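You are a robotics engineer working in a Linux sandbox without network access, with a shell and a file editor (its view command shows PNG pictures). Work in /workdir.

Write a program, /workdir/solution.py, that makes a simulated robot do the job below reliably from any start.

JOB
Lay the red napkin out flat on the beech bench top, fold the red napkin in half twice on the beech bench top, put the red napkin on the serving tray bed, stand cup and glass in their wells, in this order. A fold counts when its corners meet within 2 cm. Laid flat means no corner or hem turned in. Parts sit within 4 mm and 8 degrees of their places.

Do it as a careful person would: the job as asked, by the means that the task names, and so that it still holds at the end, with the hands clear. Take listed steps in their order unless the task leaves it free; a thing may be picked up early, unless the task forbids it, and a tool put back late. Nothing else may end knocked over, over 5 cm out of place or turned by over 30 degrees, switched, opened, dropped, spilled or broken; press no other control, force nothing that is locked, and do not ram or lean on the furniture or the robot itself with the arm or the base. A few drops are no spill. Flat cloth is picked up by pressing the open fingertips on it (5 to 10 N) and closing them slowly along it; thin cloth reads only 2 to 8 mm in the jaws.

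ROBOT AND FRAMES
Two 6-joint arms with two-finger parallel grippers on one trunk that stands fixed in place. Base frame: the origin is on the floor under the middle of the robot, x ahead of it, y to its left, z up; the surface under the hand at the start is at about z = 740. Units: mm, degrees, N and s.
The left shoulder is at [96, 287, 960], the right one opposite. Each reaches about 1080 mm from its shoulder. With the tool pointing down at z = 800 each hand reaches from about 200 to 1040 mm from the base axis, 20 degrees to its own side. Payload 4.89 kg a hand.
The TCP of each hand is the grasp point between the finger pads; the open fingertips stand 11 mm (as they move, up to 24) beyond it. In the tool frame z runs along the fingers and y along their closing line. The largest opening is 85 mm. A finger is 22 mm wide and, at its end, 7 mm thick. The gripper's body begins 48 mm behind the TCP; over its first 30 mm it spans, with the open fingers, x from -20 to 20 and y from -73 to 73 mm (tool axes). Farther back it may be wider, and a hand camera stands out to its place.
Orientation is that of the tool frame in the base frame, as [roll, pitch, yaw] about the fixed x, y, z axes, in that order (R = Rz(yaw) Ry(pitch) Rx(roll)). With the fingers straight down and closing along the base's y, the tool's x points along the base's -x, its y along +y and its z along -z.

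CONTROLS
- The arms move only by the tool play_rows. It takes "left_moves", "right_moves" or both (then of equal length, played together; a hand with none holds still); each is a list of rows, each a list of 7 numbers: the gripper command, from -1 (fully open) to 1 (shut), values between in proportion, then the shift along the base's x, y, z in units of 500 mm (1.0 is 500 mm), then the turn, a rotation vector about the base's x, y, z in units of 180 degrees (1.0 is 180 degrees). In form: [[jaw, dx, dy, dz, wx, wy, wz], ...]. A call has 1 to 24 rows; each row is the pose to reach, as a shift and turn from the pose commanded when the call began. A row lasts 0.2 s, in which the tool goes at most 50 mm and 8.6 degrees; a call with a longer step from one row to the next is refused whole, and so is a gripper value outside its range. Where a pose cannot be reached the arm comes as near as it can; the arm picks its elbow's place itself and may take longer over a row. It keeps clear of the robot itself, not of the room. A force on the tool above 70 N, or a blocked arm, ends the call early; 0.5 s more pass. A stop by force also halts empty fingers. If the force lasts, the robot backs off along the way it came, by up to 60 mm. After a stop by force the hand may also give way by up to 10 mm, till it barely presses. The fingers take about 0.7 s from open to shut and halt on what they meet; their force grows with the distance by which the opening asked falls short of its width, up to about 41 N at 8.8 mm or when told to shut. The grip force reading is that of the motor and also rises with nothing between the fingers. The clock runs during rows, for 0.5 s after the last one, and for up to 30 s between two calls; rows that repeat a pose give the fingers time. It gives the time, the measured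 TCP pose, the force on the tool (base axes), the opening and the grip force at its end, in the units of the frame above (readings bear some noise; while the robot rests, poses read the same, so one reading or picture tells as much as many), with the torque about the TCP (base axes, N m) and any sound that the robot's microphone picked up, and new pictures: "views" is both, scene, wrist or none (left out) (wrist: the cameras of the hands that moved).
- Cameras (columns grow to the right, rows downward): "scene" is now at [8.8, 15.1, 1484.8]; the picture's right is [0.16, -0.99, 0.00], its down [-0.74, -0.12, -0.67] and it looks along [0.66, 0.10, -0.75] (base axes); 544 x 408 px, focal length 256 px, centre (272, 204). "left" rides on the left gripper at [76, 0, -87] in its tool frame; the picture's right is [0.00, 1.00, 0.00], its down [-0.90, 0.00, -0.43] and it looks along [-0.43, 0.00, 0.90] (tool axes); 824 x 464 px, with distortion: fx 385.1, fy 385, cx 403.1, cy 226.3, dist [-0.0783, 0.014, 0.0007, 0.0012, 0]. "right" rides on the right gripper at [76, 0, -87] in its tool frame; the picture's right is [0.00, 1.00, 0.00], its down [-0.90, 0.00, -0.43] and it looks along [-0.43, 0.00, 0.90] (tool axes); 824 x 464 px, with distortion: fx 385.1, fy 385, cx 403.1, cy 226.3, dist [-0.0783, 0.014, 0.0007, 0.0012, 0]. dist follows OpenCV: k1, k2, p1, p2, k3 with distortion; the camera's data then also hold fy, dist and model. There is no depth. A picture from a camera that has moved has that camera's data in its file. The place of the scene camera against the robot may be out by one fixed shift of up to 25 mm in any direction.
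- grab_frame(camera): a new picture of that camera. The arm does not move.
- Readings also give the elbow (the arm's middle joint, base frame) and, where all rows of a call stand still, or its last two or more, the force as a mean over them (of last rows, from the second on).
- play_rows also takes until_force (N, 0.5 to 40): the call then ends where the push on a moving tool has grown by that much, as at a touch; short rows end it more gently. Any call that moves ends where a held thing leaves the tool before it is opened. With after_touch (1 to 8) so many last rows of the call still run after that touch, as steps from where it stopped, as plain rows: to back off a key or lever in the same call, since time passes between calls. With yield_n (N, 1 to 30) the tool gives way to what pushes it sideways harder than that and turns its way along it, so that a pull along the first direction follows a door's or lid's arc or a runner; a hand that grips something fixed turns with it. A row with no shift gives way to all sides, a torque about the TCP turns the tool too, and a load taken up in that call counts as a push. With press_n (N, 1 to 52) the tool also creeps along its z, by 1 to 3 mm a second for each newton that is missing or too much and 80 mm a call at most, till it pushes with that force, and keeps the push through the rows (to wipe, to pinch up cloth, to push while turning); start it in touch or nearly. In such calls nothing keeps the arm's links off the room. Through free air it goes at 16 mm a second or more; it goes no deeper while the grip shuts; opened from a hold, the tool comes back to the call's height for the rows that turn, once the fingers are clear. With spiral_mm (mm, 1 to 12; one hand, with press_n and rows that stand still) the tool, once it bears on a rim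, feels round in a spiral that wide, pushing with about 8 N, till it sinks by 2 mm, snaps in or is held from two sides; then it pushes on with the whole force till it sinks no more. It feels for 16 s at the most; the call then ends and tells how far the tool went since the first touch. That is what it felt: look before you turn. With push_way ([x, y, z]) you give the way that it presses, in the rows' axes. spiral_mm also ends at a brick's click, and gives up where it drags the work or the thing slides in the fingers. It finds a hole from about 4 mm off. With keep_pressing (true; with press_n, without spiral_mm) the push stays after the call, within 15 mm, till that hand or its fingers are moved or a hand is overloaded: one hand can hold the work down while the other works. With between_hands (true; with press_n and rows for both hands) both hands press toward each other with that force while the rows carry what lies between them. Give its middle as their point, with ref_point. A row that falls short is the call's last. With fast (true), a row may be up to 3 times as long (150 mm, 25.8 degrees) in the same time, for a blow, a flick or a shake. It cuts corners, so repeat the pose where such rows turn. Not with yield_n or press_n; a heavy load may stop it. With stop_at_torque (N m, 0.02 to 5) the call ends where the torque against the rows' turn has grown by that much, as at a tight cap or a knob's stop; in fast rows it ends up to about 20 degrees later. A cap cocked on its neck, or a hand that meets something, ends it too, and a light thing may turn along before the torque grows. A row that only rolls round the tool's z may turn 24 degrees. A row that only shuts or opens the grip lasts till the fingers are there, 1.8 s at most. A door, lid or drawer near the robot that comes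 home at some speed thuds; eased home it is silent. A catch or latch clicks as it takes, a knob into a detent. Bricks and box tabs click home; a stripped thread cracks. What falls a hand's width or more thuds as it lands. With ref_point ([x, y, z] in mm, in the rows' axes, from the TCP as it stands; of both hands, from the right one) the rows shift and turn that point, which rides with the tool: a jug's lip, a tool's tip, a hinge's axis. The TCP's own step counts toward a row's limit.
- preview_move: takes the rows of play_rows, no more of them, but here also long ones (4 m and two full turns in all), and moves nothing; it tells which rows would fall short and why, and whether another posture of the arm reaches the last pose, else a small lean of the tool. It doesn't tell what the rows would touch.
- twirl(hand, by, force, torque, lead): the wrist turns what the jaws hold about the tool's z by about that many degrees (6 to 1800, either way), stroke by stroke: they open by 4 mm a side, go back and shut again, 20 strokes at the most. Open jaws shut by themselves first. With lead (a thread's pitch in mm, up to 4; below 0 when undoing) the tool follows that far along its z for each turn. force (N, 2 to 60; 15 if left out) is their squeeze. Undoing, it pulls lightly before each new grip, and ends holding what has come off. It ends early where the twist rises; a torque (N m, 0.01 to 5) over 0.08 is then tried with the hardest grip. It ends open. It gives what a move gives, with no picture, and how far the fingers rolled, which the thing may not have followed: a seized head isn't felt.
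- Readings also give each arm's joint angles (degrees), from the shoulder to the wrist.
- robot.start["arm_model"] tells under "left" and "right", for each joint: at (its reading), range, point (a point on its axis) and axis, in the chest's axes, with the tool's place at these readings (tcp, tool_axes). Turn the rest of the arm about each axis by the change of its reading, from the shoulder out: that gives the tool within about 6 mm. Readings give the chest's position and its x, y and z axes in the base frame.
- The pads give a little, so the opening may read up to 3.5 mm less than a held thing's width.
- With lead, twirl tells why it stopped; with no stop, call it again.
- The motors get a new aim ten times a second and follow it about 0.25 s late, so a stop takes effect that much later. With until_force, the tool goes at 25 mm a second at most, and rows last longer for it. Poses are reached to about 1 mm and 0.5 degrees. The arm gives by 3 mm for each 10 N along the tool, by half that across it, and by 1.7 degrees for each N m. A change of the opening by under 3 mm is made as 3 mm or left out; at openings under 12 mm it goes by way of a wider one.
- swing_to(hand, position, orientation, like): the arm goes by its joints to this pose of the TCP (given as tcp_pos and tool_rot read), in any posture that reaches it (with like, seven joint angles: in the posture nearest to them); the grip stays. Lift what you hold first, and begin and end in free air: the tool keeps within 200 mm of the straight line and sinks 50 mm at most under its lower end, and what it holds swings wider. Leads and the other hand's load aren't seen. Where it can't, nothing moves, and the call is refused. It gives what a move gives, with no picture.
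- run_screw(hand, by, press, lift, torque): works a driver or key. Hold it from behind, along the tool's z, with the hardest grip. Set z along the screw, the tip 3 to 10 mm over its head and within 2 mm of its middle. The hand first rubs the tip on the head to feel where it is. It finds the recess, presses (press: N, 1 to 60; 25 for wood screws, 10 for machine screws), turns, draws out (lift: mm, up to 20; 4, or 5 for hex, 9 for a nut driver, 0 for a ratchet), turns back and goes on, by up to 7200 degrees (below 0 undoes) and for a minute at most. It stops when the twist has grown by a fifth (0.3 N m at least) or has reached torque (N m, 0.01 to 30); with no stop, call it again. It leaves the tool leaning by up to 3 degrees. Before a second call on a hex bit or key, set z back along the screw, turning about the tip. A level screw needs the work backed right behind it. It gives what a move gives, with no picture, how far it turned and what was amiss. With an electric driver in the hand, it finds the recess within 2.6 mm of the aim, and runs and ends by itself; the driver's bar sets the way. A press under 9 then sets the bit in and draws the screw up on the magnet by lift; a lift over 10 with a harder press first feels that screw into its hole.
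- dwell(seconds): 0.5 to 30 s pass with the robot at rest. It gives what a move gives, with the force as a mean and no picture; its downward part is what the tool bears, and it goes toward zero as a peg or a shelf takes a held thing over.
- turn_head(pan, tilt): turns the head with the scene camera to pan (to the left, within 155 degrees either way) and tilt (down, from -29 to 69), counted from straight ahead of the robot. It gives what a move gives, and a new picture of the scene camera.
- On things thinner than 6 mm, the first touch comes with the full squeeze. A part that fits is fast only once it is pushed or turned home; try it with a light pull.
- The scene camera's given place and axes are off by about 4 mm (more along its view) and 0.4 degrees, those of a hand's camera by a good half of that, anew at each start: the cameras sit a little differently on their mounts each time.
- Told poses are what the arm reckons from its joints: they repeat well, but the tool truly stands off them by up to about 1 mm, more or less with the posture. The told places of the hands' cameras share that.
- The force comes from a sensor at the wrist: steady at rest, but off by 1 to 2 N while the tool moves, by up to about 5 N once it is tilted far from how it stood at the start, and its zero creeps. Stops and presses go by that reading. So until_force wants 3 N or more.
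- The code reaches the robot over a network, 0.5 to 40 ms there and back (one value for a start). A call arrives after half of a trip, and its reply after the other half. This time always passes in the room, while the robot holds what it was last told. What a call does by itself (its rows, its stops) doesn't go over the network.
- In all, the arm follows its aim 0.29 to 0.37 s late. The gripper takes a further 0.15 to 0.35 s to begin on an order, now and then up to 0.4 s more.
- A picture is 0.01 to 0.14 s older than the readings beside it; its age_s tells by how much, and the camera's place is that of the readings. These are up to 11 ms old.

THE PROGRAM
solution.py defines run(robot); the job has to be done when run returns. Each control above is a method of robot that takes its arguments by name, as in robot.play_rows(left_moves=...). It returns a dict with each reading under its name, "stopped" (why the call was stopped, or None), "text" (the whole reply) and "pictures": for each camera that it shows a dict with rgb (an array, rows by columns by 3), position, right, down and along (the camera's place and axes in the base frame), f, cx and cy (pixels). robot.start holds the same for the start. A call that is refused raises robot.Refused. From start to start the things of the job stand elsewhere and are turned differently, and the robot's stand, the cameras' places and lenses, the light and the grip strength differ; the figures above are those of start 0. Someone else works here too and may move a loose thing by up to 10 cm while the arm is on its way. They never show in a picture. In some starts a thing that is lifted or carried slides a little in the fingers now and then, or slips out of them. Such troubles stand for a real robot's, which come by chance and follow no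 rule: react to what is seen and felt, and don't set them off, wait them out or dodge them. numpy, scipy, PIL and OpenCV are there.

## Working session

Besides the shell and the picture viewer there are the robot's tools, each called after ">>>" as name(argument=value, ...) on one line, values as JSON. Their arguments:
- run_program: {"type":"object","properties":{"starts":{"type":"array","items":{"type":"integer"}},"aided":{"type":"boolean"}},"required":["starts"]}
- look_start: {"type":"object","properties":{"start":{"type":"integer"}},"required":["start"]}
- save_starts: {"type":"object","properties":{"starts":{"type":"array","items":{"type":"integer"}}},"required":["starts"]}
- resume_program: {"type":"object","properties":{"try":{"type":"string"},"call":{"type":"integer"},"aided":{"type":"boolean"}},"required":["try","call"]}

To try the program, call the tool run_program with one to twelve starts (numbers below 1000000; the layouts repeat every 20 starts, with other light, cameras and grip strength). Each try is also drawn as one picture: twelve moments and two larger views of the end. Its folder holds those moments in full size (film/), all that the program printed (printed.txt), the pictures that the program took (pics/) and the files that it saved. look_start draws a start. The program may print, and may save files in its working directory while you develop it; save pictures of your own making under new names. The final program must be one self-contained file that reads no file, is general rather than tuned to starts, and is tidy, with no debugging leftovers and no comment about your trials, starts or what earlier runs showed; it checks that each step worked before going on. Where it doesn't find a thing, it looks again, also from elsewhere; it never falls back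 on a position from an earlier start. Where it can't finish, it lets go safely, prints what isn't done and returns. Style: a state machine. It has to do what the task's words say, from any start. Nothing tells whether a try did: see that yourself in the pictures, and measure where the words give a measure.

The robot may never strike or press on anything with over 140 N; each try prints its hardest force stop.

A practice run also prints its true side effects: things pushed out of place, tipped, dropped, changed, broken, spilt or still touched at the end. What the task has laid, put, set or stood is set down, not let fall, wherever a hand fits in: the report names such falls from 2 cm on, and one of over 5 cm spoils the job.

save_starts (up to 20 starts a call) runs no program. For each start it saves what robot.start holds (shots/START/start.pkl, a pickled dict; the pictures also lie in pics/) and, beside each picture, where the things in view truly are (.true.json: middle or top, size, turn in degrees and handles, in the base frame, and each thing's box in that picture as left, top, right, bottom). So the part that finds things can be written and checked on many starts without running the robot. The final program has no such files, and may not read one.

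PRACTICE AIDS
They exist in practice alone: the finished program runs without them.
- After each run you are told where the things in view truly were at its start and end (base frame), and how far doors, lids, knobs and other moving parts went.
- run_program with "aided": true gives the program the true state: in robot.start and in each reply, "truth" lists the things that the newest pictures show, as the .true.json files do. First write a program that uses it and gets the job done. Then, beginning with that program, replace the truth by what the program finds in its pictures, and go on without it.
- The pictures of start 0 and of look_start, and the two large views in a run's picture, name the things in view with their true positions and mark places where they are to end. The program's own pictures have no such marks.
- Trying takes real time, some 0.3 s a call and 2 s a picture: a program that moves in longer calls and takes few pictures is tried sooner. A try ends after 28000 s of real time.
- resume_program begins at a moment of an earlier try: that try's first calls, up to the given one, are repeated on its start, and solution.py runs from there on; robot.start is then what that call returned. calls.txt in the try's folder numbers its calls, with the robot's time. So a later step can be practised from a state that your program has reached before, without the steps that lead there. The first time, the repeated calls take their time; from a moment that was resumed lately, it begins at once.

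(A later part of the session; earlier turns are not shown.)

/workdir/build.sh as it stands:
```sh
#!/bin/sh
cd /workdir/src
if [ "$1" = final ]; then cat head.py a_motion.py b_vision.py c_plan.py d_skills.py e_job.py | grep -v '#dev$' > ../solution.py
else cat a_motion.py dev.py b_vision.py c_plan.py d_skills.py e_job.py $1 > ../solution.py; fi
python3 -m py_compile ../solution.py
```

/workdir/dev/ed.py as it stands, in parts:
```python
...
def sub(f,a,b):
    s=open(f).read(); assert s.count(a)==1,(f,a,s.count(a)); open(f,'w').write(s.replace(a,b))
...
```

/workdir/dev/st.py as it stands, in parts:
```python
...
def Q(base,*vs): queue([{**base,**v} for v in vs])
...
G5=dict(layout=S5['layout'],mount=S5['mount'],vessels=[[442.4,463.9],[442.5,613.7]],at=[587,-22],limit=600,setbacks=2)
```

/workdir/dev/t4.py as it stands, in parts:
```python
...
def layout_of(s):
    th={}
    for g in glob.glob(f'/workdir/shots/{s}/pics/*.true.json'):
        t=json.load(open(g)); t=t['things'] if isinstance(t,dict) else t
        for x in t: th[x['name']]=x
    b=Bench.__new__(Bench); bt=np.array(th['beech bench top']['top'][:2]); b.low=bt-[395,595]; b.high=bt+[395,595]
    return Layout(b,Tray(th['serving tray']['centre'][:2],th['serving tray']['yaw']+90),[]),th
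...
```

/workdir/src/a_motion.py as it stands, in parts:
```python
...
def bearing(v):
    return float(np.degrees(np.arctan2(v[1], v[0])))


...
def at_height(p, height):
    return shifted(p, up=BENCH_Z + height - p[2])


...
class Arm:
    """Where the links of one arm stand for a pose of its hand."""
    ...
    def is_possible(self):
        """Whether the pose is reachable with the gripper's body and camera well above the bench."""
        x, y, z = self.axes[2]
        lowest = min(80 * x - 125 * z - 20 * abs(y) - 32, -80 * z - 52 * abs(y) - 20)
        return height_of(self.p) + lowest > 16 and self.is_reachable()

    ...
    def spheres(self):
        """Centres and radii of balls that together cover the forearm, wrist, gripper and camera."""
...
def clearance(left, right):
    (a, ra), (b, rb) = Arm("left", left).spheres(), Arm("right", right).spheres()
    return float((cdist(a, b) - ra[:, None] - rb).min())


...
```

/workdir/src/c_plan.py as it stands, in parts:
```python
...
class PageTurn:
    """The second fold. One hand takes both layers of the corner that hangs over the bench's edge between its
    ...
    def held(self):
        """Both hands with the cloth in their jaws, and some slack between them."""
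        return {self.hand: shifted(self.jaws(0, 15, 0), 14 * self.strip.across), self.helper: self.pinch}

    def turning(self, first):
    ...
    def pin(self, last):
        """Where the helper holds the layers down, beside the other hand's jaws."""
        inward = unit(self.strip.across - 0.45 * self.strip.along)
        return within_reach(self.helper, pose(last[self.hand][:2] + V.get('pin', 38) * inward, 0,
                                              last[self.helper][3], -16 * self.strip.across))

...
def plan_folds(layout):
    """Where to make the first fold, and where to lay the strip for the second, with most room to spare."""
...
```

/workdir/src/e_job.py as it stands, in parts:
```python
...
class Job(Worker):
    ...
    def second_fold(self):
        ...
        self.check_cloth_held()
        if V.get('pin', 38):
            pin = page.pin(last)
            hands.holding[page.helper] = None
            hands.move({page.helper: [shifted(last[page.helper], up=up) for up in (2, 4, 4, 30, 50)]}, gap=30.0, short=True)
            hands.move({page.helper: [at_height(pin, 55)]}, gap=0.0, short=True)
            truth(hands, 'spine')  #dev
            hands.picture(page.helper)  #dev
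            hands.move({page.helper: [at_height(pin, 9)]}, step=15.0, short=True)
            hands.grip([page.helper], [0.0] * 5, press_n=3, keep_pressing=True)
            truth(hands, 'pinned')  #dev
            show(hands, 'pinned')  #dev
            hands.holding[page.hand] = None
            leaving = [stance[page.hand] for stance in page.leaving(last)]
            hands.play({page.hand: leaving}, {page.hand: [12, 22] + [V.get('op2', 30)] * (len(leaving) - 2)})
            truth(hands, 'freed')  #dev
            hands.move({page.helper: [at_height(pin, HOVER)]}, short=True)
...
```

```bash
cd /workdir; cat src/b_vision.py
```

```text
# ------------------------------------------------------------------ pictures and maps

# Mixtures of the logarithms of red, green and blue; all but the first ignore the light's strength.
GREY, TAN, WARM, ORANGE, RED = np.float32([[0.3, 0.4, 0.3], [1, -1, 0], [1, 0, -1], [0, 1, -1], [1, -2, 1]])


class Grid:
    """A level raster over the bench; rows run along x and columns along y."""

    def __init__(self, low, high, cell):
        self.low, self.cell = np.asarray(low, float), cell
        self.shape = tuple(np.ceil((np.asarray(high) - self.low) / cell).astype(int))

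    @classmethod
    def around(cls, xy, half, cell):
        return cls(np.asarray(xy[:2]) - half, np.asarray(xy[:2]) + half, cell)

    def xy(self, index):
        return self.low + np.asarray(index, float) * self.cell

    def points(self):
        return self.xy(np.moveaxis(np.indices(self.shape), 0, -1))

    def sample(self, image, xy, outside=0.0):
        index = np.moveaxis((np.asarray(xy) - self.low) / self.cell, -1, 0)
        return ndimage.map_coordinates(image, index.reshape(2, -1), np.float32, order=1,
                                       cval=outside).reshape(index.shape[1:])

    def blur(self, image, mm):
        return cv2.GaussianBlur(image.astype(np.float32), (0, 0), mm / self.cell)

    def spread(self, image, mask, mm):
        """The local mean of the image over the mask, carried on to where the mask is not."""
        shrink = max(1.0, mm / self.cell / 3)
        small = [cv2.resize(np.float32(part), None, fx=1 / shrink, fy=1 / shrink, interpolation=cv2.INTER_AREA)
                 for part in (image * mask, mask)]
        total, share = [ndimage.gaussian_filter(part, mm / self.cell / shrink) + 1e-3 * part.mean()
                        for part in small]
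        return cv2.resize(total / (share + 1e-12), self.shape[::-1])

    def peak(self, image):
        return self.xy(np.unravel_index(np.argmax(image), self.shape))

    def morph(self, mask, operation, mm):
        size = 2 * max(1, round(mm / self.cell)) + 1
        disc = cv2.getStructuringElement(cv2.MORPH_ELLIPSE, (size, size))
        return cv2.morphologyEx(mask.astype(np.uint8), operation, disc) > 0

    def depth(self, mask, border=True):
        """How far each cell of the mask lies from what is not in it."""
        padded = np.pad(mask, 1, constant_values=not border).astype(np.uint8)
        return cv2.distanceTransform(padded, cv2.DIST_L2, 5)[1:-1, 1:-1] * self.cell

    def outline(self, mask):
        contours = cv2.findContours(mask.astype(np.uint8), cv2.RETR_EXTERNAL, cv2.CHAIN_APPROX_NONE)[0]
        return self.xy(max(contours, key=cv2.contourArea)[:, 0, ::-1])

    def area(self, mask):
        return float(mask.sum() * self.cell ** 2)


class Picture:
    """A hand camera's picture, with the parts that show the robot itself marked as hidden."""

    def __init__(self, data, mounting=np.zeros(4)):
        self.rgb = np.asarray(data["rgb"], np.float32)
        self.axes = np.array([data["right"], data["down"], data["along"]], float)
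        self.origin = data["position"] + mounting[:2] @ self.axes[:2]
        self.axes = cv2.Rodrigues(np.array([mounting[3], -mounting[2], 0.0]))[0] @ self.axes
        self.focus = np.array([data["f"], data.get("fy", data["f"])])
        self.centre = np.array([data["cx"], data["cy"]], float)
        self.lens = data.get("dist", [0.0] * 5)
        self.clear = np.ones(self.rgb.shape[:2], np.uint8)

    def project(self, points):
        seen = (points - self.origin) @ self.axes.T
        x, y = np.moveaxis(np.clip(seen[..., :2] / np.maximum(seen[..., 2:], 1.0), -1.6, 1.6), -1, 0)
        k1, k2, p1, p2, k3 = self.lens
        r2 = x * x + y * y
        gain = 1 + r2 * (k1 + r2 * (k2 + r2 * k3))
        bent = np.stack([x * gain + 2 * p1 * x * y + p2 * (r2 + 2 * x * x),
                         y * gain + p1 * (r2 + 2 * y * y) + 2 * p2 * x * y], -1)
        return bent * self.focus + self.centre

    def hide_fingers(self, gap):
        height, width = self.clear.shape
        inner, top = 1.75 * gap - 14, 258 + 0.2 * gap
        for side in (-1, 1):
            shape = [(inner, top), (inner + 65, top), (inner + 140, top + 75), (inner + 340, height),
                     (inner, height)]
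            cv2.fillPoly(self.clear, [np.int32([(self.centre[0] + side * u, v) for u, v in shape])], 0)

    def hide_arm(self, arm):
        for centre, radius in zip(*arm.spheres()):
            distance = (centre - self.origin) @ self.axes[2]
            if distance > 0.6 * norm(centre - self.origin):
                size = self.focus[0] * (radius + 12) * norm(centre - self.origin) / distance ** 2
                cv2.circle(self.clear, tuple(self.project(centre).astype(int).tolist()), int(size), 0, -1)

    def on_plane(self, xy, height):
        """The colours at these points of a level plane, and a weight that is 0 where they are unseen."""
        points = np.dstack([xy, np.full(xy.shape[:2], BENCH_Z + height)])
        pixels = self.project(points).astype(np.float32)
        colours = cv2.remap(self.rgb, pixels, None, cv2.INTER_LINEAR, borderMode=cv2.BORDER_REPLICATE)
        room = cv2.distanceTransform(np.pad(self.clear, 1), cv2.DIST_L2, 3)[1:-1, 1:-1]
        room = np.clip(cv2.remap(room, pixels, None, cv2.INTER_LINEAR) - 2, 0, 30) / 30
        return colours, room * (300 / np.linalg.norm(points - self.origin, axis=-1)) ** 3


class Map:
    """Pictures laid onto one level plane, as logarithms of their colours."""

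    def __init__(self, pictures, grid, height):
        views = [picture.on_plane(grid.points(), height) for picture in pictures]
        self.views = [(np.log(colours + 6), weight ** 3) for colours, weight in views if weight.any()]
        self.total = sum((weight for _, weight in self.views), np.zeros(grid.shape))
        self.grid, self.seen = grid, self.total > 0

    def blend(self, feature):
        """A feature, worked out for each picture alone and averaged in favour of the nearest."""
        parts = (feature(logs, weight > 0) * weight for logs, weight in self.views)
        return sum(parts, np.zeros(self.grid.shape)) / np.where(self.seen, self.total, 1.0)

    def mix(self, amounts):
        return self.blend(lambda logs, seen: logs @ amounts)

    def contrast(self, mm):
        """Brightness against that of the surroundings."""
        return self.blend(lambda logs, seen: logs @ GREY - self.grid.spread(logs @ GREY, seen, mm))

    def dark_lines(self):
        size = 2 * round(4 / self.grid.cell) + 1
        return self.blend(lambda logs, seen: ndimage.black_tophat(logs @ GREY, size))


# ------------------------------------------------------------------ bench, tray, cup and glass

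class Bench:
    """The bench top: the rectangle ahead of the robot over which the tan colour lasts."""

    def __init__(self, pictures):
        grid = Grid((160, -760), (1320, 1100), 4.0)
        view = Map(pictures, grid, 0.0)
        xs, ys = grid.points()[:, 0, 0], grid.points()[0, :, 1]
        tan = view.mix(TAN) * (view.mix(RED) < 0.25)

        def ends(places, band, inside):
            middle = np.searchsorted(places, inside)
            for way in (-1, 1):
                part = band[middle::way]
                drop = np.argmax(np.r_[np.median(part[:-5] - part[5:], axis=1) > 0.07, True])
                yield places[middle] + way * grid.cell * (drop + 3.5)

        near, far = ends(xs, (tan + 0.25 * view.mix(GREY))[:, (ys > -280) & (ys < 680)], 740)
        right, left = ends(ys, tan[(xs > near + 20) & (xs < near + 600)].T, 100)
        self.low, self.high = np.array([near, right]), np.array([far, left])
        if np.any(self.high - self.low < (500, 900)):
            raise Setback("the bench top was not made out")

    def depth(self, xy):
        return np.minimum(xy - self.low, self.high - xy).min(-1)

    def grid(self, cell):
        return Grid(self.low, self.high, cell)


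class Tray:
    """The serving tray; its first axis points from the bed to the wells."""
    HALF, HEIGHT, FLOOR, BED = np.array([165.0, 125.0]), 14.0, 6.0, (-42.0, 0.0)
    BED_HALF, LABELS = 115.0, ((84.0, 58.0), (84.0, -58.0))

    def __init__(self, centre, yaw):
        self.centre, self.yaw = np.array(centre, float), yaw
        self.axes = np.array([heading(yaw), heading(yaw + 90)])

    def at(self, local):
        return self.centre + np.asarray(local) @ self.axes

    def distance(self, xy):
        beyond = np.abs((xy - self.centre) @ self.axes.T) - self.HALF
        return np.linalg.norm(np.maximum(beyond, 0), axis=-1) + np.minimum(beyond.max(-1), 0)

    @classmethod
    def find(cls, pictures, bench):
        """Fits a rectangle that is darker inside along all its border, with lettering at one end."""
        grid = bench.grid(4.0)
        view = Map(pictures, grid, cls.HEIGHT)
        slopes = np.float32([view.blend(lambda logs, seen: np.gradient(logs @ GREY, axis=k)) for k in (0, 1)])
        slopes /= np.hypot(np.hypot(*slopes), 0.1)
        lettering = grid.blur(np.clip(view.contrast(5), 0, 0.4), 8)
        stencil, guesses = Grid.around((0, 0), 222, 4.0).points() + 2, []
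        for yaw in range(0, 180, 2):
            distance = cls((0, 0), yaw).distance(stencil)
            border = np.exp(-(distance / 5) ** 2)
            score = sum(cv2.filter2D(slope, -1, np.float32(normal * border / border.sum() / grid.cell),
                                     borderType=cv2.BORDER_CONSTANT)
                        for slope, normal in zip(slopes, np.gradient(distance)))
            for tray in (cls(grid.peak(score), yaw), cls(grid.peak(score), yaw + 180)):
                guesses.append((score.max() + 2 * grid.sample(lettering, tray.at(cls.LABELS)).min(), tray))
        score, tray = max(guesses, key=lambda guess: guess[0])
        log('  tray score', round(score, 2), max(g[0] for g in guesses if abs(wrap(g[1].yaw - tray.yaw)) > 20).round(2))  #dev
        if score < 0.3:
            raise Setback("the tray was not found")
        return tray


def trace_circle(grid, image, radius, near, within, gain=None, strict=True):
    """The centre of the circle along which the image, or the given function of its outward slope,
    is greatest; None if too little of it is round."""
    rays = heading(np.arange(0, 360, 5.0)).T
    radii = radius + np.arange(-4, 4.1, 0.25)

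    def response(centres, radii):
        points = centres[..., None, None, :] + rays[:, None] * radii[:, None]
        if gain is None:
            return grid.sample(image, points)
        outward = rays[:, None] * 0.75
        return gain(grid.sample(image, points + outward) - grid.sample(image, points - outward))

    centres = Grid.around(near, within, 1.0).points().reshape(-1, 2)
    scores = np.sqrt(np.maximum(response(centres, np.array([radius])), 0)).mean((1, 2))
    centre = centres[np.argmax(scores)]
    found = radii[np.argmax(response(centre, radii), axis=1)]
    terms = np.c_[rays, np.ones(len(rays))]
    fit = optimize.least_squares(lambda q: terms @ q - found, [0, 0, radius], loss="cauchy", f_scale=0.4)
    log('  circle', radius, fit.x.round(2), 'round', np.mean(np.abs(fit.fun) < 0.9).round(2))  #dev
    if np.mean(np.abs(fit.fun) < 0.9) > (0.55 if strict else 0.35) and abs(fit.x[2] - radius) < (2 if strict else 4):
        return centre + fit.x[:2]
    return None


class Vessel:
    """The cup or the glass: its rim, its well in the tray and where it was seen last."""

    def __init__(self, name, radius, height, well, well_radius):
        self.name, self.radius, self.height = name, radius, height
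        self.well, self.well_radius = well, well_radius
        self.xy, self.handle, self.floor = None, None, 0.0
        self.parked = self.served = False

    def trace_well(self, picture, near):
        grid = Grid.around(near, 65, 0.5)
        grey = grid.blur(Map([picture], grid, Tray.HEIGHT).mix(GREY), 0.5)
        return trace_circle(grid, grey, self.well_radius, near, 28, lambda slope: slope)


class Cup(Vessel):
    def __init__(self):
        super().__init__("cup", 28.0, 55.0, (119.0, 58.0), 19.2)

    def search(self, pictures, grid, allowed):
        orange = grid.blur(np.minimum(Map(pictures, grid, 0.8 * self.height).mix(ORANGE), 1.0), 16)
        orange = (orange - np.median(orange)) * allowed
        return grid.peak(orange) if orange.max() > 0.15 else None

    def trace(self, picture, near, strict=True):
        grid = Grid.around(near, 80, 0.5)
        view = Map([picture], grid, self.floor + self.height)
        tints = [grid.blur(view.mix(amounts), 0.5) for amounts in (TAN, ORANGE)]
        orange = np.minimum(np.hypot(*[tint - np.median(tint[view.seen]) for tint in tints]), 0.35)
        centre = trace_circle(grid, orange, self.radius, near, 27, lambda slope: -slope, strict)
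        if strict and centre is not None:
            angles = np.arange(0, 360, 3.0)
            spokes = centre + heading(angles).T[:, None] * np.arange(32, 44)[:, None]
            self.handle = angles[np.argmax(grid.sample(orange, spokes).mean(1))]
        return centre


class Glass(Vessel):
    def __init__(self):
        super().__init__("glass", 24.3, 76.0, (119.0, -58.0), 23.5)

    def search(self, pictures, grid, allowed):
        """A dark ring that is dark in each of its eighths."""
        lines = grid.blur(np.minimum(Map(pictures, grid, self.height).dark_lines(), 0.5), 1.5)
        stencil = Grid.around((0, 0), 20.5 * grid.cell, grid.cell).points() + grid.cell / 2
        ring = np.abs(np.linalg.norm(stencil, axis=-1) - self.radius) < 1.5
        eighth = np.floor(np.arctan2(stencil[..., 1], stencil[..., 0]) * 4 / np.pi) % 8
        arcs = [np.float32(ring & (eighth == k)) for k in range(8)]
        score = np.sort([cv2.filter2D(lines, -1, arc / arc.sum()) for arc in arcs], axis=0)[1] * allowed
        log('  glass score', score.max().round(3), (score * (np.linalg.norm(grid.points() - grid.peak(score), axis=-1) > 60)).max().round(3))  #dev
        return grid.peak(score) if score.max() > 0.07 else None

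    def trace(self, picture, near, strict=True):
        grid = Grid.around(near, 65, 0.5)
        lines = grid.blur(Map([picture], grid, self.floor + self.height).dark_lines(), 0.7)
        return trace_circle(grid, lines, self.radius, near, 27, strict=strict)


# ------------------------------------------------------------------ the napkin

class Cloth:
    """The napkin's outline: what is red, with the white stripes that adjoin it."""

    def __init__(self, pictures, bench, grid, height=2.0):
        self.grid = grid
        view = Map(pictures, grid, height)
        self.on_bench = bench.depth(grid.points()) > 3
        self.seen = view.seen & self.on_bench
        self.red = view.mix(RED) > 0.45
        mask = grid.morph(view.blend(self.likeness) > 0.5, cv2.MORPH_CLOSE, 2) & self.seen
        mask = grid.morph(ndimage.binary_fill_holes(mask), cv2.MORPH_OPEN, 1)
        labels, count = ndimage.label(mask)
        reds = ndimage.sum(self.red, labels, range(1, count + 1))
        if not count or reds.max() * grid.cell ** 2 < 1500:
            raise Setback("the napkin is not in view")
        self.mask = labels == 1 + np.argmax(reds)
        self.area, self.outline = grid.area(self.mask), grid.outline(self.mask)
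        self.centre = grid.points()[self.mask].mean(0)

    def likeness(self, logs, seen):
        """0 on the ground and 1 on the cloth."""
        grid, seen = self.grid, seen & self.on_bench
        red = grid.morph((logs @ RED > 0.45) & seen, cv2.MORPH_OPEN, 3)
        if not red.any():
            return np.zeros(grid.shape)
        away = grid.depth(~red, border=False)
        ground = seen & (away > 18)
        ground &= ~grid.morph(logs @ ORANGE > np.median(logs[ground] @ ORANGE) + 0.25, cv2.MORPH_DILATE, 5)
        base = grid.spread(logs @ RED, ground, 25)
        reddish = (logs @ RED - base) / np.maximum(grid.spread(logs @ RED, red, 15) - base, 0.5)
        pale = (grid.spread(logs @ WARM, ground, 25) - logs @ WARM) / 0.36
        bright = (logs[..., 2] - grid.spread(logs[..., 2], red, 15)) / 0.8
        on_dark = grid.spread(logs[..., 1], ground, 25) < grid.spread(logs[..., 1], red, 15) + 0.35
        white = np.where(on_dark, bright - 0.15, np.minimum(pale, bright))
        return (np.clip(1.25 * reddish - 0.125, 0, 1) + np.clip(1.25 * white - 0.125, 0, 1)) * (away < 20)

    def unseen_edge(self):
        """The points of the outline beyond which the napkin may go on out of view."""
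        blind = self.grid.morph(self.on_bench & ~self.seen, cv2.MORPH_DILATE, 5)
        return self.outline[self.grid.sample(np.float32(blind), self.outline, outside=1.0) > 0.5]

    def outward(self, xy, radius=40.0):
        """The direction in which the cloth ends at this point of its outline."""
        points = self.grid.points()[self.mask]
        return unit(xy - points[np.linalg.norm(points - xy, axis=1) < radius].mean(0))

    def border(self, xy, inward):
        """Where the line through xy in this direction first meets the cloth, as the mean over a finger's width."""
        line = xy + np.arange(-250, 250, 0.5)[:, None] * inward
        lines = line + np.arange(-10, 11, 2.5)[:, None, None] * left_of(inward)
        inside = self.grid.sample(np.float32(self.mask), lines) > 0.5
        firsts = inside.argmax(1)[inside.any(1)]
        return line[int(np.median(firsts))] if len(firsts) else xy

    def corner(self, near, first, second):
        """The corner near this point from which the cloth spreads in these two directions."""
        side = self.border(near + 45 * first, second)
        end = self.border(side + 25 * second, first)
        return end + second * ((self.border(end + 22 * first, second) - end) @ second)

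    def flap(self):
        """The tips to either side of the outline's deepest notch, the nearer one first; None without a notch."""
        hull = cv2.convexHull(np.float32(self.outline))
        depths = [cv2.pointPolygonTest(hull, point.tolist(), True) for point in self.outline]
        notch, tips = self.outline[np.argmax(depths)], cv2.approxPolyDP(hull, 9, True)[:, 0].astype(float)
        ends = min(zip(tips, np.roll(tips, 1, 0)), key=lambda e: abs((notch - e[0]) @ left_of(unit(e[1] - e[0]))))
        return sorted(ends, key=lambda tip: norm(tip - notch)) if max(depths) > 15 else None

    def has_moved_in(self, picture):
        """Whether this picture's red matches the napkin's clearly better some way off than in place."""
        view = Map([picture], self.grid, 2.0)
        seen = view.seen & self.on_bench
        now = np.float32(np.where(view.mix(RED) > 0.45, 1, -1) * seen)
        reach = int(110 / self.grid.cell)
        before = np.pad(np.float32(np.where(self.red & self.mask, 1, -1)), reach, constant_values=-1)
        agreement = cv2.matchTemplate(before, now, cv2.TM_CCORR) * self.grid.cell ** 2 / 2
        near = int(6 / self.grid.cell)
        in_place = agreement[reach - near:reach + near + 1, reach - near:reach + near + 1].max()
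        log('  gain', round(agreement.max() - in_place), 'wrong', round(self.grid.area(seen) / 2 - in_place))  #dev
        return agreement.max() - in_place > 1500


class Quad:
    """An outline taken as four sides; side k runs anticlockwise from corner k to the next."""

    def __init__(self, cloth):
        outline = cloth.outline
        if cv2.contourArea(np.float32(outline), oriented=True) < 0:
            outline = outline[::-1]
        yaw = cv2.minAreaRect(np.float32(outline))[2]
        ends = [np.argmax(outline @ heading(yaw + 45 + 90 * k)) for k in range(4)]
        self.tips = outline[ends]
        self.edges = [outline[(a + np.arange((b - a) % len(outline) + 1)) % len(outline)]
                      for a, b in zip(ends, np.roll(ends, -1))]
        self.corners = np.array([self.meeting(k) for k in range(4)])
        self.bluntness = cdist(self.corners, outline).min(1)
        self.sides = np.linalg.norm(np.roll(self.corners, -1, 0) - self.corners, axis=1)
        self.diagonals = np.linalg.norm(self.corners[:2] - self.corners[2:], axis=1)
        middles = [edge[len(edge) // 7:len(edge) - len(edge) // 7] for edge in self.edges]
        self.dents = np.array([((edge - self.corners[k]) @ left_of(self.along(k))).max()
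                               for k, edge in enumerate(middles)])
        self.area, self.centre = cloth.area, self.corners.mean(0)

    def meeting(self, k):
        """Where the sides would meet if they ran on straight to this corner."""
        normals, offsets = [], []
        for edge in (self.edges[k - 1], self.edges[k]):
            distance = np.linalg.norm(edge - self.tips[k], axis=1)
            points = edge[(distance > 12) & (distance < 70)]
            if len(points) < 10:
                return self.tips[k]
            line = cv2.fitLine(np.float32(points), cv2.DIST_FAIR, 0, 0.01, 0.01).ravel()
            normals.append(left_of(line[:2]))
            offsets.append(normals[-1] @ line[2:])
        return np.linalg.solve(normals, offsets) if abs(np.linalg.det(normals)) > 0.4 else self.tips[k]

    def corner(self, k):
        return self.corners[k % 4]

    def along(self, k):
        return unit(self.corner(k + 1) - self.corner(k))

    def on_side(self, k, share=0.5):
        """The outline's point across from this share of the way along a side."""
        aim = self.corner(k) + share * (self.corner(k + 1) - self.corner(k))
        edge, inward = self.edges[k % 4] - aim, left_of(self.along(k))
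        near = np.argsort(np.abs(edge @ self.along(k)))[:15]
        return aim + inward * np.median(edge[near] @ inward)
```

```bash
cd /workdir; cat src/x_go.py; cat dev/st.py dev/q.py dev/ed.py; cat dev/t16.py; cat dev/t4.py | head -30; cat dev/sn.py; cat dev/fa.py
```

```text
def run(robot):
    V.update(variant()); J=Job(robot); low,high,tr=V['layout']
    b=Bench.__new__(Bench); b.low,b.high=np.array(low,float),np.array(high,float); Arm.walls=b.high
    J.layout=Layout(b,Tray(tr[:2],tr[2]),(J.cup,J.glass)); J.calibrated=set(HANDS)
    for v,xy in zip(J.layout.vessels,V['vessels']): v.xy=np.array(xy,float); v.parked=True
    for h,m in zip(HANDS,V['mount']): J.hands.mounting[h]=np.r_[m[:2],np.radians(m[2:])]
    J.napkin_xy=np.array(V['at'],float); J.picks=1; J.folds=V.get('folds',0); J.strip=J.strip_goal=plan_folds(J.layout)[1]
    if 'cc' in V: J.closed_corner=heading(V['cc'])
    J.run(getattr(J,V.get('from','look_at_napkin')))
from q import queue
S5=dict(layout=[[382,-346],[1170,850],[686.6,371.6,264]],line=[[609.1,-16.7],[431.1,-16.3]])
def Q(base,*vs): queue([{**base,**v} for v in vs])
S5['mount']=[[-1.9,0.8,0.2,0.3],[0.1,-1.0,0.0,0.1]]
S5['spine']=[[615,151],[618,-205]]
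G5=dict(layout=S5['layout'],mount=S5['mount'],vessels=[[442.4,463.9],[442.5,613.7]],at=[587,-22],limit=600,setbacks=2)
import os,json,shutil
def queue(vs):
    shutil.rmtree('/workdir/dev/q',ignore_errors=True); os.makedirs('/workdir/dev/q'); os.chmod('/workdir/dev/q',0o777)
    for i,v in enumerate(vs): json.dump(v,open(f'/workdir/dev/q/{i:03d}.todo','w'))
import os
os.chdir('/workdir/src')
def sub(f,a,b):
    s=open(f).read(); assert s.count(a)==1,(f,a,s.count(a)); open(f,'w').write(s.replace(a,b))
def cut(f,a,b,new):
    s=open(f).read(); i=s.index(a); j=s.index(b,i) if b else len(s); open(f,'w').write(s[:i]+new+s[j:])
from t4 import *
np.set_printoptions(precision=0,suppress=True,linewidth=200)
for s in (0,1,8,10,12,14):
    L,th=layout_of(s); Arm.walls=L.bench.high
    d,g=plan_folds(L); pg=PageTurn(g,L.bench.low[0]); st=pg.turning(pg.held()); last=st[-1]
    a=Arm('left',last['left']); c,r=a.spheres(); low=c[:,2]-r-740
    print(s,last['left'],'roll',round(Arm('left',pg.held()['left']).roll),round(a.roll),'helper roll',round(Arm('right',pg.pinch).roll),round(Arm('right',last['right']).roll),'wrist',a.wrist,'low',low[[13,18,19,22,23,28,29,32,33,35,36,37]], c[18])
from vt import *
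import vt,time
exec(open('/workdir/src/c_plan.py').read())
def layout_of(s):
    th={}
    for g in glob.glob(f'/workdir/shots/{s}/pics/*.true.json'):
        t=json.load(open(g)); t=t['things'] if isinstance(t,dict) else t
        for x in t: th[x['name']]=x
    b=Bench.__new__(Bench); bt=np.array(th['beech bench top']['top'][:2]); b.low=bt-[395,595]; b.high=bt+[395,595]
    return Layout(b,Tray(th['serving tray']['centre'][:2],th['serving tray']['yaw']+90),[]),th
def desc(pl):
    if pl is None: return 'NONE'
    return f"c{pl.centre.astype(int).tolist()} d{bearing(pl.forward):.0f} lean{max(norm(p[4:]) for w in pl.laying.values() for p in w):.0f}"
def fw(g): a=bearing(g['left'][:2]-g['right'][:2]); return [a+90,a-90]
if __name__=='__main__':
  for s in range(20):
    t0=time.time(); L,th=layout_of(s); W=L.workplace(); out=[s,W.astype(int)]
    def best(a,b,lay,pref,forwards=None,check=None):
        for g in pairs_of_grips(a,b):
            pl=lay.plan(L,g,g,forwards or fw(g),pref,check)
            if pl: return pl,g
        return None,None
    pl,g=best(W+[-163,159],W+[-163,-159],FROM_A_HEM,[180,0],[180]); out+=['| hem near',desc(pl)]
    pl,g=best(W+[163,159],W+[163,-159],FROM_A_HEM,[180,0],[0]); out+=['far',desc(pl)]
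    def f2pts(c,d): return c+d*70,c-d*47
    chk=lambda c,d,e: len(pairs_of_grips(*f2pts(c,d)))>0
    pl,g=best(W+[161,0],W-[161,0],FIRST_FOLD,[90],None,chk); out+=['| f1',desc(pl)]
    if pl:
        c,d=pl.centre,pl.forward
        p2,g=best(*f2pts(c,d),SECOND_FOLD,[0,180]); out+=['| f2',desc(p2), round(clearance(*g.values())) if g else None]
# sn.py run tag start:index ... -> top-down views of what the program saw at logged moments
from vt import *
import re
def timed(d):
    ts=[float(l.split()[1]) for l in open(d+'/calls.txt') if 'grab_frame' in l]
    fs=sorted(glob.glob(d+'/pics/*.png'))[3:]
    return list(zip(ts,fs))
def colour(P,g,z=2.):
    m=Map(P,g,z)
    return np.ascontiguousarray(np.dstack([np.exp(m.mix(np.float32(v)))-6 for v in np.eye(3)[::-1]]).clip(0,255).astype(np.uint8))
def moments(d,tag):
    out=[];t0=0
    for l in open(d+'/log.txt'):
        if l.startswith('== '): t0=float(l.split()[2])
        if l.startswith('T '+tag): out.append((t0,float(l.split()[3]),np.array(eval(l[l.index('[['):l.index(']]')+2]))))
    return out
if __name__=='__main__':
    run,tag=sys.argv[1:3]; ims=[]; half=float(os.environ.get('HALF',240)); px=int(os.environ.get('PX',380))
    for a in sys.argv[3:]:
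        s,idx=a.split(':'); d=f'/workdir/runs/{run}_start{s}'; M=moments(d,tag)
        for i in (range(len(M)) if idx=='*' else map(int,idx.split(','))):
            t0,t1,oc=M[i]
            P=[loadpic(f) for t,f in timed(d) if t0<t<=t1+0.05 and 'scene' not in f]
            c=(oc[:,:2].min(0)+oc[:,:2].max(0))/2
            if tag=='FOLD1' or tag=='FOLD2' or tag=='SERVED':
                g=Grid.around(c,330,3.); m=Map(P,g,2.); r=g.morph((m.mix(RED)>0.45)&m.seen,cv2.MORPH_CLOSE,8); lab,n=ndimage.label(r); k=1+np.argmax(ndimage.sum(r,lab,range(1,n+1))); c=g.points()[lab==k].mean(0)
            g=Grid.around(c,half,2*half/px); im=colour(P,g)
            for q in oc: cv2.circle(im,tuple(((q[:2]-g.low)/g.cell)[::-1].astype(int).tolist()),3,(255,0,0),-1)
            im=np.ascontiguousarray(im[::-1,::-1][:px,:px]); cv2.putText(im,f'{s}:{i}',(3,15),0,0.55,(0,255,0),2); ims.append(im)
    n=int(os.environ.get('COLS',4))
    while len(ims)%n: ims.append(ims[0]*0)
    cv2.imwrite('m.png',np.vstack([np.hstack(ims[i:i+n]) for i in range(0,len(ims),n)]))
# fa.py run [starts]: fold errors per stage in the strip's own axes
import sys,glob,re,numpy as np
run=sys.argv[1]
def U(v): return v/np.linalg.norm(v)
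for d in sorted(glob.glob(f'/workdir/runs/{run}_start*'),key=lambda d:int(d.split('start')[1])):
    s=d.split('start')[1]
    if len(sys.argv)>2 and s not in sys.argv[2:]: continue
    print('---',s); held=None
    for l in open(d+'/log.txt'):
        w=l.split()
        if l.startswith('fold1 lengths') or l.startswith('fold2 sides') or l.startswith('  drift'): print('     ',re.sub(r'\s+',' ',re.sub(r'corners \[\[.*\]\]','',l)).strip()[:150])
        if not l.startswith('T ') or '[[' not in l: continue
        oc=np.array(eval(l[l.index('[['):l.index(']]')+2]),float); tag=w[1]
        if tag=='hang': held=list(np.argsort(-oc[:,2])[:2]); pair={a:[b for b in ((a+1)%4,(a+3)%4) if b not in held][0] for a in held}; ax=None
        if tag=='FOLD1':
            a,b=held
            if ax is None or True:
                if oc[a,0]>oc[b,0] and abs(oc[a,0]-oc[b,0])>60: a,b=b,a
                elif abs(oc[a,0]-oc[b,0])<=60 and oc[a,1]<oc[b,1]: a,b=b,a
                near,far=a,b; al=U((oc[b]+oc[pair[b]]-oc[a]-oc[pair[a]])[:2]); ac=np.array([-al[1],al[0]]); ac*=np.sign(ac[0]); ax=np.array([al,ac])
            f=lambda v:'(%3.0f,%3.0f,%3.0f)'%(*(ax@v[:2]),v[2])
            print(f'{tag} t{w[3]} top-bottom near',f(oc[near]-oc[pair[near]]),'z',oc[near,2]-740,'far',f(oc[far]-oc[pair[far]]),'z',oc[far,2]-740)
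        if tag in('corner','both','near','down','FOLD2') and held:
            o=oc[pair[far]]
            if tag=='corner': o0=o.copy()
            print(f'{tag:6} L2',f(oc[far]-o),'L3',f(oc[near]-o),'L4',f(oc[pair[near]]-o),'L1 moved',f(o-o0))
        if tag=='SERVED':
            o=oc[pair[far]]; print('SERVED raw L2',oc[far]-o,'L3',oc[near]-o,'L4',oc[pair[near]]-o)
```

```bash
cd /workdir; grep -h -A0 'calibrated' runs/098*/log.txt | head -30; ls runs | tail -20; cat dev/sm.py dev/lg.py dev/pk.py dev/pq.py
```

```text
calibrated left [784.2 281.7  -1.6   1.6] [0.2 0.1] misfit 0.15
--
calibrated right [ 605.5 -230.9   -0.5    0.8] [ 0.1 -0.4] misfit 0.04
--
calibrated left [531.8 432.4  -1.5   1.5] [-0.  0.] misfit 0.23
--
calibrated right [ 411.6 -318.9    1.3   -0.6] [-0.  -0.1] misfit 0.19
--
calibrated left [586.6 477.1   1.1   1.6] [-0.  -0.1] misfit 0.03
--
calibrated right [ 567.3 -237.     0.7    1.6] [0.3 0.4] misfit 0.09
--
calibrated left [635.2 451.7   0.1   1.2] [0.3 0.2] misfit 0.07
--
calibrated right [ 534.1 -235.4    1.3    0. ] [0.2 0.1] misfit 0.01
--
calibrated left [531.2 272.1   1.9   0.4] [-0.1  0.3] misfit 0.1
--
calibrated right [ 407.  -360.3   -0.5    0.4] [0.1 0. ] misfit 0.08
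--
calibrated left [459.8 527.4  -0.8   0.8] [0.1 0.1] misfit 0.12
--
calibrated right [ 479.6 -284.2   -0.4    1.7] [0.  0.2] misfit 0.06
--
calibrated left [871.7 334.4  -0.7   0.3] [-0.1  0.2] misfit 0.18
--
calibrated right [ 580.  -385.9    0.7   -0.8] [-0.   0.1] misfit 0.03
--
calibrated left [453.6 320.2   1.1  -0.2] [0.1 0.3] misfit 0.12
--
092_start5
093_start5
094_start5
095_start5
096_start5
097_start5
098_start2000
098_start2001
098_start2002
098_start2003
098_start2008
098_start2009
098_start2010
098_start2011
098_start2012
098_start2014
098_start2017
098_start2018
099_start1
100_start1
import sys,glob,re
# compact summary of logs: sm.py run [starts]
run=sys.argv[1]
for d in sorted(glob.glob(f'/workdir/runs/{run}_start*'),key=lambda d:int(d.split('start')[1])):
    s=d.split('start')[1]
    if len(sys.argv)>2 and s not in sys.argv[2:]: continue
    out=[]
    for l in open(d+'/log.txt'):
        w=l.split()
        if l.startswith('== '):
            n={'open_heap':'HEAP','take_corner':'TC','draw_out':'DRAW','press_corner':'PR','hang_from_corners':'CO','relay':'RE','square_up':'SQ','first_fold':'F1','second_fold':'F2','serve_napkin':'TOW','serve_vessel':'V','smooth_corners':'SW','unfold':'UNF'}.get(w[1])
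            if n: out.append(n)
            t=w[2]
        elif l.startswith('tail'): out.append('t'+w[-1])
        elif l.startswith('pinched'):
            g=re.findall(r'gap ([\d.-]+)',l); out.append('('+'/'.join(x for x in g if float(x)<20)+')')
        elif l.startswith('quad share'):
            f=lambda k:[float(x) for x in re.search(k+r' \[(.*?)\]',l).group(1).split()]
            out.append(f"[{float(w[2]):.2f}"+(f" s{min(f('sides')):.0f} b{max(f('blunt')):.0f} d{max(f('dents')):.0f} x{max(f('diag'))-min(f('diag')):.0f}]" if float(w[2])>0.85 else ']'))
        elif l.startswith('T FOLD') or l.startswith('T SERVED'): out.append('<'+w[1][-1]+' '+' '.join(l.split('pairs')[1].strip(' []\n').split()[:3 if w[1]!='FOLD1' else 2])+'>')
        elif l.startswith('SETBACK'): out.append('!'+''.join(w[-2:])[:14] if 'stopped' not in l else '!slip' if 'held thing' in l else '!FORCE')
        elif l.startswith('vessel off') or l.startswith('served off'): out.append(' '.join(w[2:]))
    print(s,'T'+t+':',*out)
import sys,glob,re
d=glob.glob('/workdir/runs/%03d_start%s'%(int(sys.argv[1]),sys.argv[2] if len(sys.argv)>2 else '*'))[0]
t0=float(sys.argv[3]) if len(sys.argv)>3 else 0; t1=float(sys.argv[4]) if len(sys.argv)>4 else 1e9; t=0
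for l in open(d+'/log.txt'):
    if l.startswith('== '): t=float(l.split()[2]); cur=l.split()[1]
    if not t0<=t<=t1 or l.startswith(('  circle','  gain','  tray','  glass','variant','== look','tray')): continue
    if l.startswith('T '):
        try:
            oc=eval(l[l.index('[['):l.index(']]')+2]); l=' '.join(l.split()[:2])+' '+' '.join(f'{x},{y},{z-740}' for x,y,z in oc)+l[l.index(']]')+2:]
        except ValueError: pass
    if l.startswith('pinched'): l='pinched '+' '.join(re.findall(r'gap ([\d.-]+)',l))
    l=re.sub(r'\s+',' ',l.replace('.0,',',').replace('.0]',']'))
    print(l[:230],end=' ' if l.startswith('== ') else '\n')
# pk.py run start t0 t1 [cols] : hand pictures taken between these times
from sn import *
d=glob.glob('/workdir/runs/%03d_start%s'%(int(sys.argv[1]),sys.argv[2]))[0]; t0,t1=map(float,sys.argv[3:5]); n=int(sys.argv[5]) if len(sys.argv)>5 else 4
ts=[float(l.split()[1]) for l in open(d+'/calls.txt') if 'grab_frame' in l]; fs=sorted(glob.glob(d+'/pics/*.png'))
ims=[]
for t,f in zip(ts[::-1],fs[::-1]):
    if t0<=t<=t1 and 'scene' not in f:
        im=cv2.imread(f)[:,140:666]; im=cv2.resize(np.uint8(255*(im/255.)**0.75),(340,300),interpolation=cv2.INTER_AREA); cv2.putText(im,f'{t:.0f} {f.split("_")[-1][0]}',(3,15),0,0.55,(0,255,0),2); ims.insert(0,im)
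while len(ims)%n: ims.append(ims[0]*0)
cv2.imwrite('/workdir/dev/m.png',np.vstack([np.hstack(ims[i:i+n]) for i in range(0,len(ims),n)]))
# pq.py run tag start... : hand pictures just after a truth tag, with the true corners drawn in
from sn import *
run,tag=sys.argv[1:3]; ims=[]; n=int(os.environ.get('COLS',3)); W=int(os.environ.get('W',520)); b,a=map(float,os.environ.get('WIN','0,0.7').split(','))
for s in sys.argv[3:]:
    d=f'/workdir/runs/{run}_start{s}'; t0,t1,oc=moments(d,tag)[int(os.environ.get('IDX',0))]
    for t,f in timed(d):
        if t1+b<=t<=t1+a and 'scene' not in f and os.environ.get('CAM','') in f.split('_')[-1]:
            im=cv2.imread(f); im=np.uint8(255*(im/255.)**0.75); P=loadpic(f)
            for q in oc:
                uv=P.project(np.array([q],float)); uv=np.ravel(uv[0] if isinstance(uv,tuple) else uv)[:2]
                if np.all(np.abs(uv)<2000): cv2.circle(im,(int(uv[0]),int(uv[1])),4,(255,0,0),-1)
            im=cv2.resize(im,(W,W*464//824),interpolation=cv2.INTER_AREA); cv2.putText(im,f'{s} {t:.0f} {f.split("_")[-1][0]}',(3,15),0,0.55,(0,255,0),2); ims.append(im)
while len(ims)%n: ims.append(ims[0]*0)
cv2.imwrite('m.png',np.vstack([np.hstack(ims[i:i+n]) for i in range(0,len(ims),n)]))
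```

```bash
cd /workdir/dev; cat vt.py | head -20; cat > t17.py <<'E'
from t4 import *
np.set_printoptions(precision=0,suppress=True,linewidth=200)
for s in (5,0,1,8,10,12):
    L,th=layout_of(s); Arm.walls=L.bench.high
    d,g=plan_folds(L); pg=PageTurn(g,L.bench.low[0]); st=pg.turning(pg.held()); last=st[-1]
    pin=pg.pin(last)
    (a,ra),(b,rb)=Arm('left',last['left']).spheres(),Arm('right',pin).spheres()
    D=cdist(a,b)-ra[:,None]-rb; i,j=np.unravel_index(D.argmin(),D.shape)
    print(s,last['left'],last['right'],pin,'clear',D.min().round(),i,j,len(a),'along',bearing(g.along),'across',bearing(g.across))
    for lean in (16,24,32):
      out=[]
      for dy in (0,30,60,90,-30,-60,-90):
        p=pin.copy(); p[4:]=-lean*g.across; p[3]+=dy
        out.append((dy,round(clearance(last['left'],p)),Arm('right',p).is_possible()))
      print('   ',lean,out)
E
python3 t17.py
```

```text
import sys,glob,json,os,pickle
for f in ('a_motion.py','dev.py','b_vision.py'): exec(open('/workdir/src/'+f).read())
log=lambda *a: None
from mont import mont
def loadpic(png,gap=85):
    d=json.load(open(png[:-4]+'.json')); d['rgb']=cv2.imread(png)[...,::-1].copy(); p=Picture(d); p.hide_fingers(gap); return p
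def pics(run,cam='*'):
    return sorted(f for f in glob.glob(run+'/pics/*_'+cam+'.png') if 'scene' not in f)
5 [646.  75. 754.  43.  34. -37.] [ 715.  -33.  754. -142.    0.    0.] [ 649.   37.  740. -142.   -8.   14.] clear -7.0 29 29 38 along 28.000000000000004 across -62.0
    16 [(0, -7, True), (30, 5, True), (60, -15, True), (90, -15, True), (-30, -12, np.False_), (-60, 4, np.False_), (-90, 21, np.False_)]
    24 [(0, 1, True), (30, 17, True), (60, 1, True), (90, 0, True), (-30, -3, np.False_), (-60, 10, np.False_), (-90, 27, np.False_)]
    32 [(0, 6, True), (30, 22, True), (60, 17, True), (90, 17, True), (-30, 3, np.False_), (-60, 15, np.False_), (-90, 33, np.False_)]
0 [746.  75. 754.  43.  34. -37.] [ 815.  -33.  754. -142.    0.    0.] [ 749.   37.  740. -142.   -8.   14.] clear -7.0 29 29 38 along 28.000000000000004 across -62.0
    16 [(0, -7, True), (30, 5, True), (60, -15, True), (90, -15, True), (-30, -12, np.False_), (-60, 4, np.False_), (-90, 21, np.False_)]
    24 [(0, 1, True), (30, 17, True), (60, 1, True), (90, 0, True), (-30, -3, np.False_), (-60, 10, np.False_), (-90, 27, np.False_)]
    32 [(0, 6, True), (30, 22, True), (60, 17, True), (90, 17, True), (-30, 3, np.False_), (-60, 15, np.False_), (-90, 33, np.False_)]
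1 [546.  35. 754.  43.  34. -37.] [ 615.  -73.  754. -142.    0.    0.] [ 549.   -3.  740. -142.   -8.   14.] clear -7.0 29 29 38 along 28.000000000000004 across -62.0
    16 [(0, -7, True), (30, 5, True), (60, -15, True), (90, -15, True), (-30, -12, np.False_), (-60, 4, np.False_), (-90, 21, np.False_)]
    24 [(0, 1, True), (30, 17, True), (60, 1, True), (90, 0, True), (-30, -3, np.False_), (-60, 10, np.False_), (-90, 27, np.False_)]
    32 [(0, 6, True), (30, 22, True), (60, 17, True), (90, 17, True), (-30, 3, np.False_), (-60, 15, np.False_), (-90, 33, np.False_)]
8 [546. -45. 754.  43.  34. -37.] [ 615. -153.  754. -142.    0.    0.] [ 549.  -83.  740. -142.   -8.   14.] clear -7.0 29 29 38 along 28.000000000000004 across -62.0
    16 [(0, -7, True), (30, 5, True), (60, -15, True), (90, -15, True), (-30, -12, np.False_), (-60, 4, np.False_), (-90, 21, np.False_)]
    24 [(0, 1, True), (30, 17, True), (60, 1, True), (90, 0, True), (-30, -3, np.False_), (-60, 10, np.False_), (-90, 27, np.False_)]
    32 [(0, 6, True), (30, 22, True), (60, 17, True), (90, 17, True), (-30, 3, np.False_), (-60, 15, np.False_), (-90, 33, np.False_)]
10 [746.  -5. 754.  43.  34. -37.] [ 815. -113.  754. -142.    0.    0.] [ 749.  -43.  740. -142.   -8.   14.] clear -7.0 29 29 38 along 28.000000000000004 across -62.0
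    16 [(0, -7, True), (30, 5, True), (60, -15, True), (90, -15, True), (-30, -12, np.False_), (-60, 4, np.False_), (-90, 21, np.False_)]
    24 [(0, 1, True), (30, 17, True), (60, 1, True), (90, 0, True), (-30, -3, np.False_), (-60, 10, np.False_), (-90, 27, np.False_)]
    32 [(0, 6, True), (30, 22, True), (60, 17, True), (90, 17, True), (-30, 3, np.False_), (-60, 15, np.False_), (-90, 33, np.False_)]
12 [646.  35. 754.  43.  34. -37.] [ 715.  -73.  754. -142.    0.    0.] [ 649.   -3.  740. -142.   -8.   14.] clear -7.0 29 29 38 along 28.000000000000004 across -62.0
    16 [(0, -7, True), (30, 5, True), (60, -15, True), (90, -15, True), (-30, -12, np.False_), (-60, 4, np.False_), (-90, 21, np.False_)]
    24 [(0, 1, True), (30, 17, True), (60, 1, True), (90, 0, True), (-30, -3, np.False_), (-60, 10, np.False_), (-90, 27, np.False_)]
    32 [(0, 6, True), (30, 22, True), (60, 17, True), (90, 17, True), (-30, 3, np.False_), (-60, 15, np.False_), (-90, 33, np.False_)]
```

```bash
cd /workdir/dev; python3 - <<'E'
from ed import *
sub('c_plan.py',"last[self.helper][3], -16 * self.strip.across))","last[self.helper][3] + 30 * self.side, -26 * self.strip.across))")
sub('e_job.py',"at_height(pin, 9)","at_height(pin, 13)")
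E
cd /workdir; ./build.sh x_go.py; cd dev; python3 -c "
from st import *; Q(G5, dict(stop='serve_vessel'))"
```

```text
(no output)
```

>>> resume_program(try="072_start5", call=112, aided=true)

```text
start 5: the program ran to its end; ended at 380 s after 90 calls; force stops 0; side effects: none; picture: runs/101_start5/film.png
truly, at the start (base frame, mm): red napkin middle [772.0, -211.0, 748.0], its own corners [[718.0, -84.0, 741.0], [820.0, -265.0, 754.0], [783.0, -164.0, 754.0], [899.0, -204.0, 749.0]], 36% lying open; beech bench top top [780.0, 250.0, 740.0], turned 90.0 degrees; serving tray bed top [693.0, 411.0, 746.0], turned 174.0 degrees; serving tray middle [689.0, 369.0, 747.0], turned 174.0 degrees; orange demitasse cup middle [476.0, -78.0, 767.0], turned -5.0 degrees; small water glass middle [536.0, -266.0, 778.0], turned 125.0 degrees; almond cookie box middle [485.0, -420.0, 759.0], turned -3.0 degrees; sugar cube box middle [608.0, -470.0, 755.0], turned -87.0 degrees; shipping label middle [725.0, -475.0, 815.0], turned -90.0 degrees; ground coffee pack middle [485.0, -515.0, 760.0], turned 2.0 degrees
truly, at the end (base frame, mm): red napkin middle [693.0, 417.0, 754.0], its own corners [[786.0, 471.0, 759.0], [782.0, 470.0, 764.0], [804.0, 473.0, 766.0], [793.0, 479.0, 779.0]], 24% lying open; beech bench top top [780.0, 250.0, 740.0], turned 90.0 degrees; serving tray bed top [693.0, 411.0, 746.0], turned 174.0 degrees; serving tray middle [689.0, 369.0, 747.0], turned 174.0 degrees; orange demitasse cup middle [433.0, 457.0, 767.0], turned 34.0 degrees; small water glass middle [441.0, 614.0, 778.0], turned -174.0 degrees; ground coffee pack middle [485.0, -515.0, 760.0], turned 2.0 degrees; almond cookie box middle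 [485.0, -420.0, 759.0], turned -3.0 degrees; sugar cube box middle [608.0, -470.0, 755.0], turned -87.0 degrees; brown carton left bottom flap middle [468.0, -665.0, 748.0], turned to 0.0 degrees (shut 90.0, open 0.0); shipping label middle [725.0, -475.0, 815.0], turned -90.0 degrees; brown carton left wall middle [550.0, -665.0, 748.0], turned to 2.0 degrees (shut 90.0, open 0.0); brown carton front bottom flap middle [464.0, -695.0, 742.0], turned to 0.0 degrees (shut 90.0, open 0.0); brown carton middle [550.0, -695.0, 742.0], turned -90.0 degrees; brown carton left top flap middle [632.0, -665.0, 748.0], turned to 0.0 degrees (shut 90.0, open 0.0); label feeder middle [755.0, -475.0, 777.0], turned -90.0 degrees
truly, parts that move: brown carton left wall turns from 90 (shut) to 0 (open) degrees: 2 at the start, 2 to 2 on the way, 2 at the end; brown carton left top flap turns from 90 (shut) to 0 (open) degrees: 0 at the start, 0 to 0 on the way, 0 at the end; brown carton left bottom flap turns from 90 (shut) to 0 (open) degrees: 0 at the start, 0 to 0 on the way, 0 at the end; brown carton front bottom flap turns from 90 (shut) to 0 (open) degrees: 0 at the start, 0 to 0 on the way, 0 at the end
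Not done: stand the cup in its well; stand the glass in its well
```

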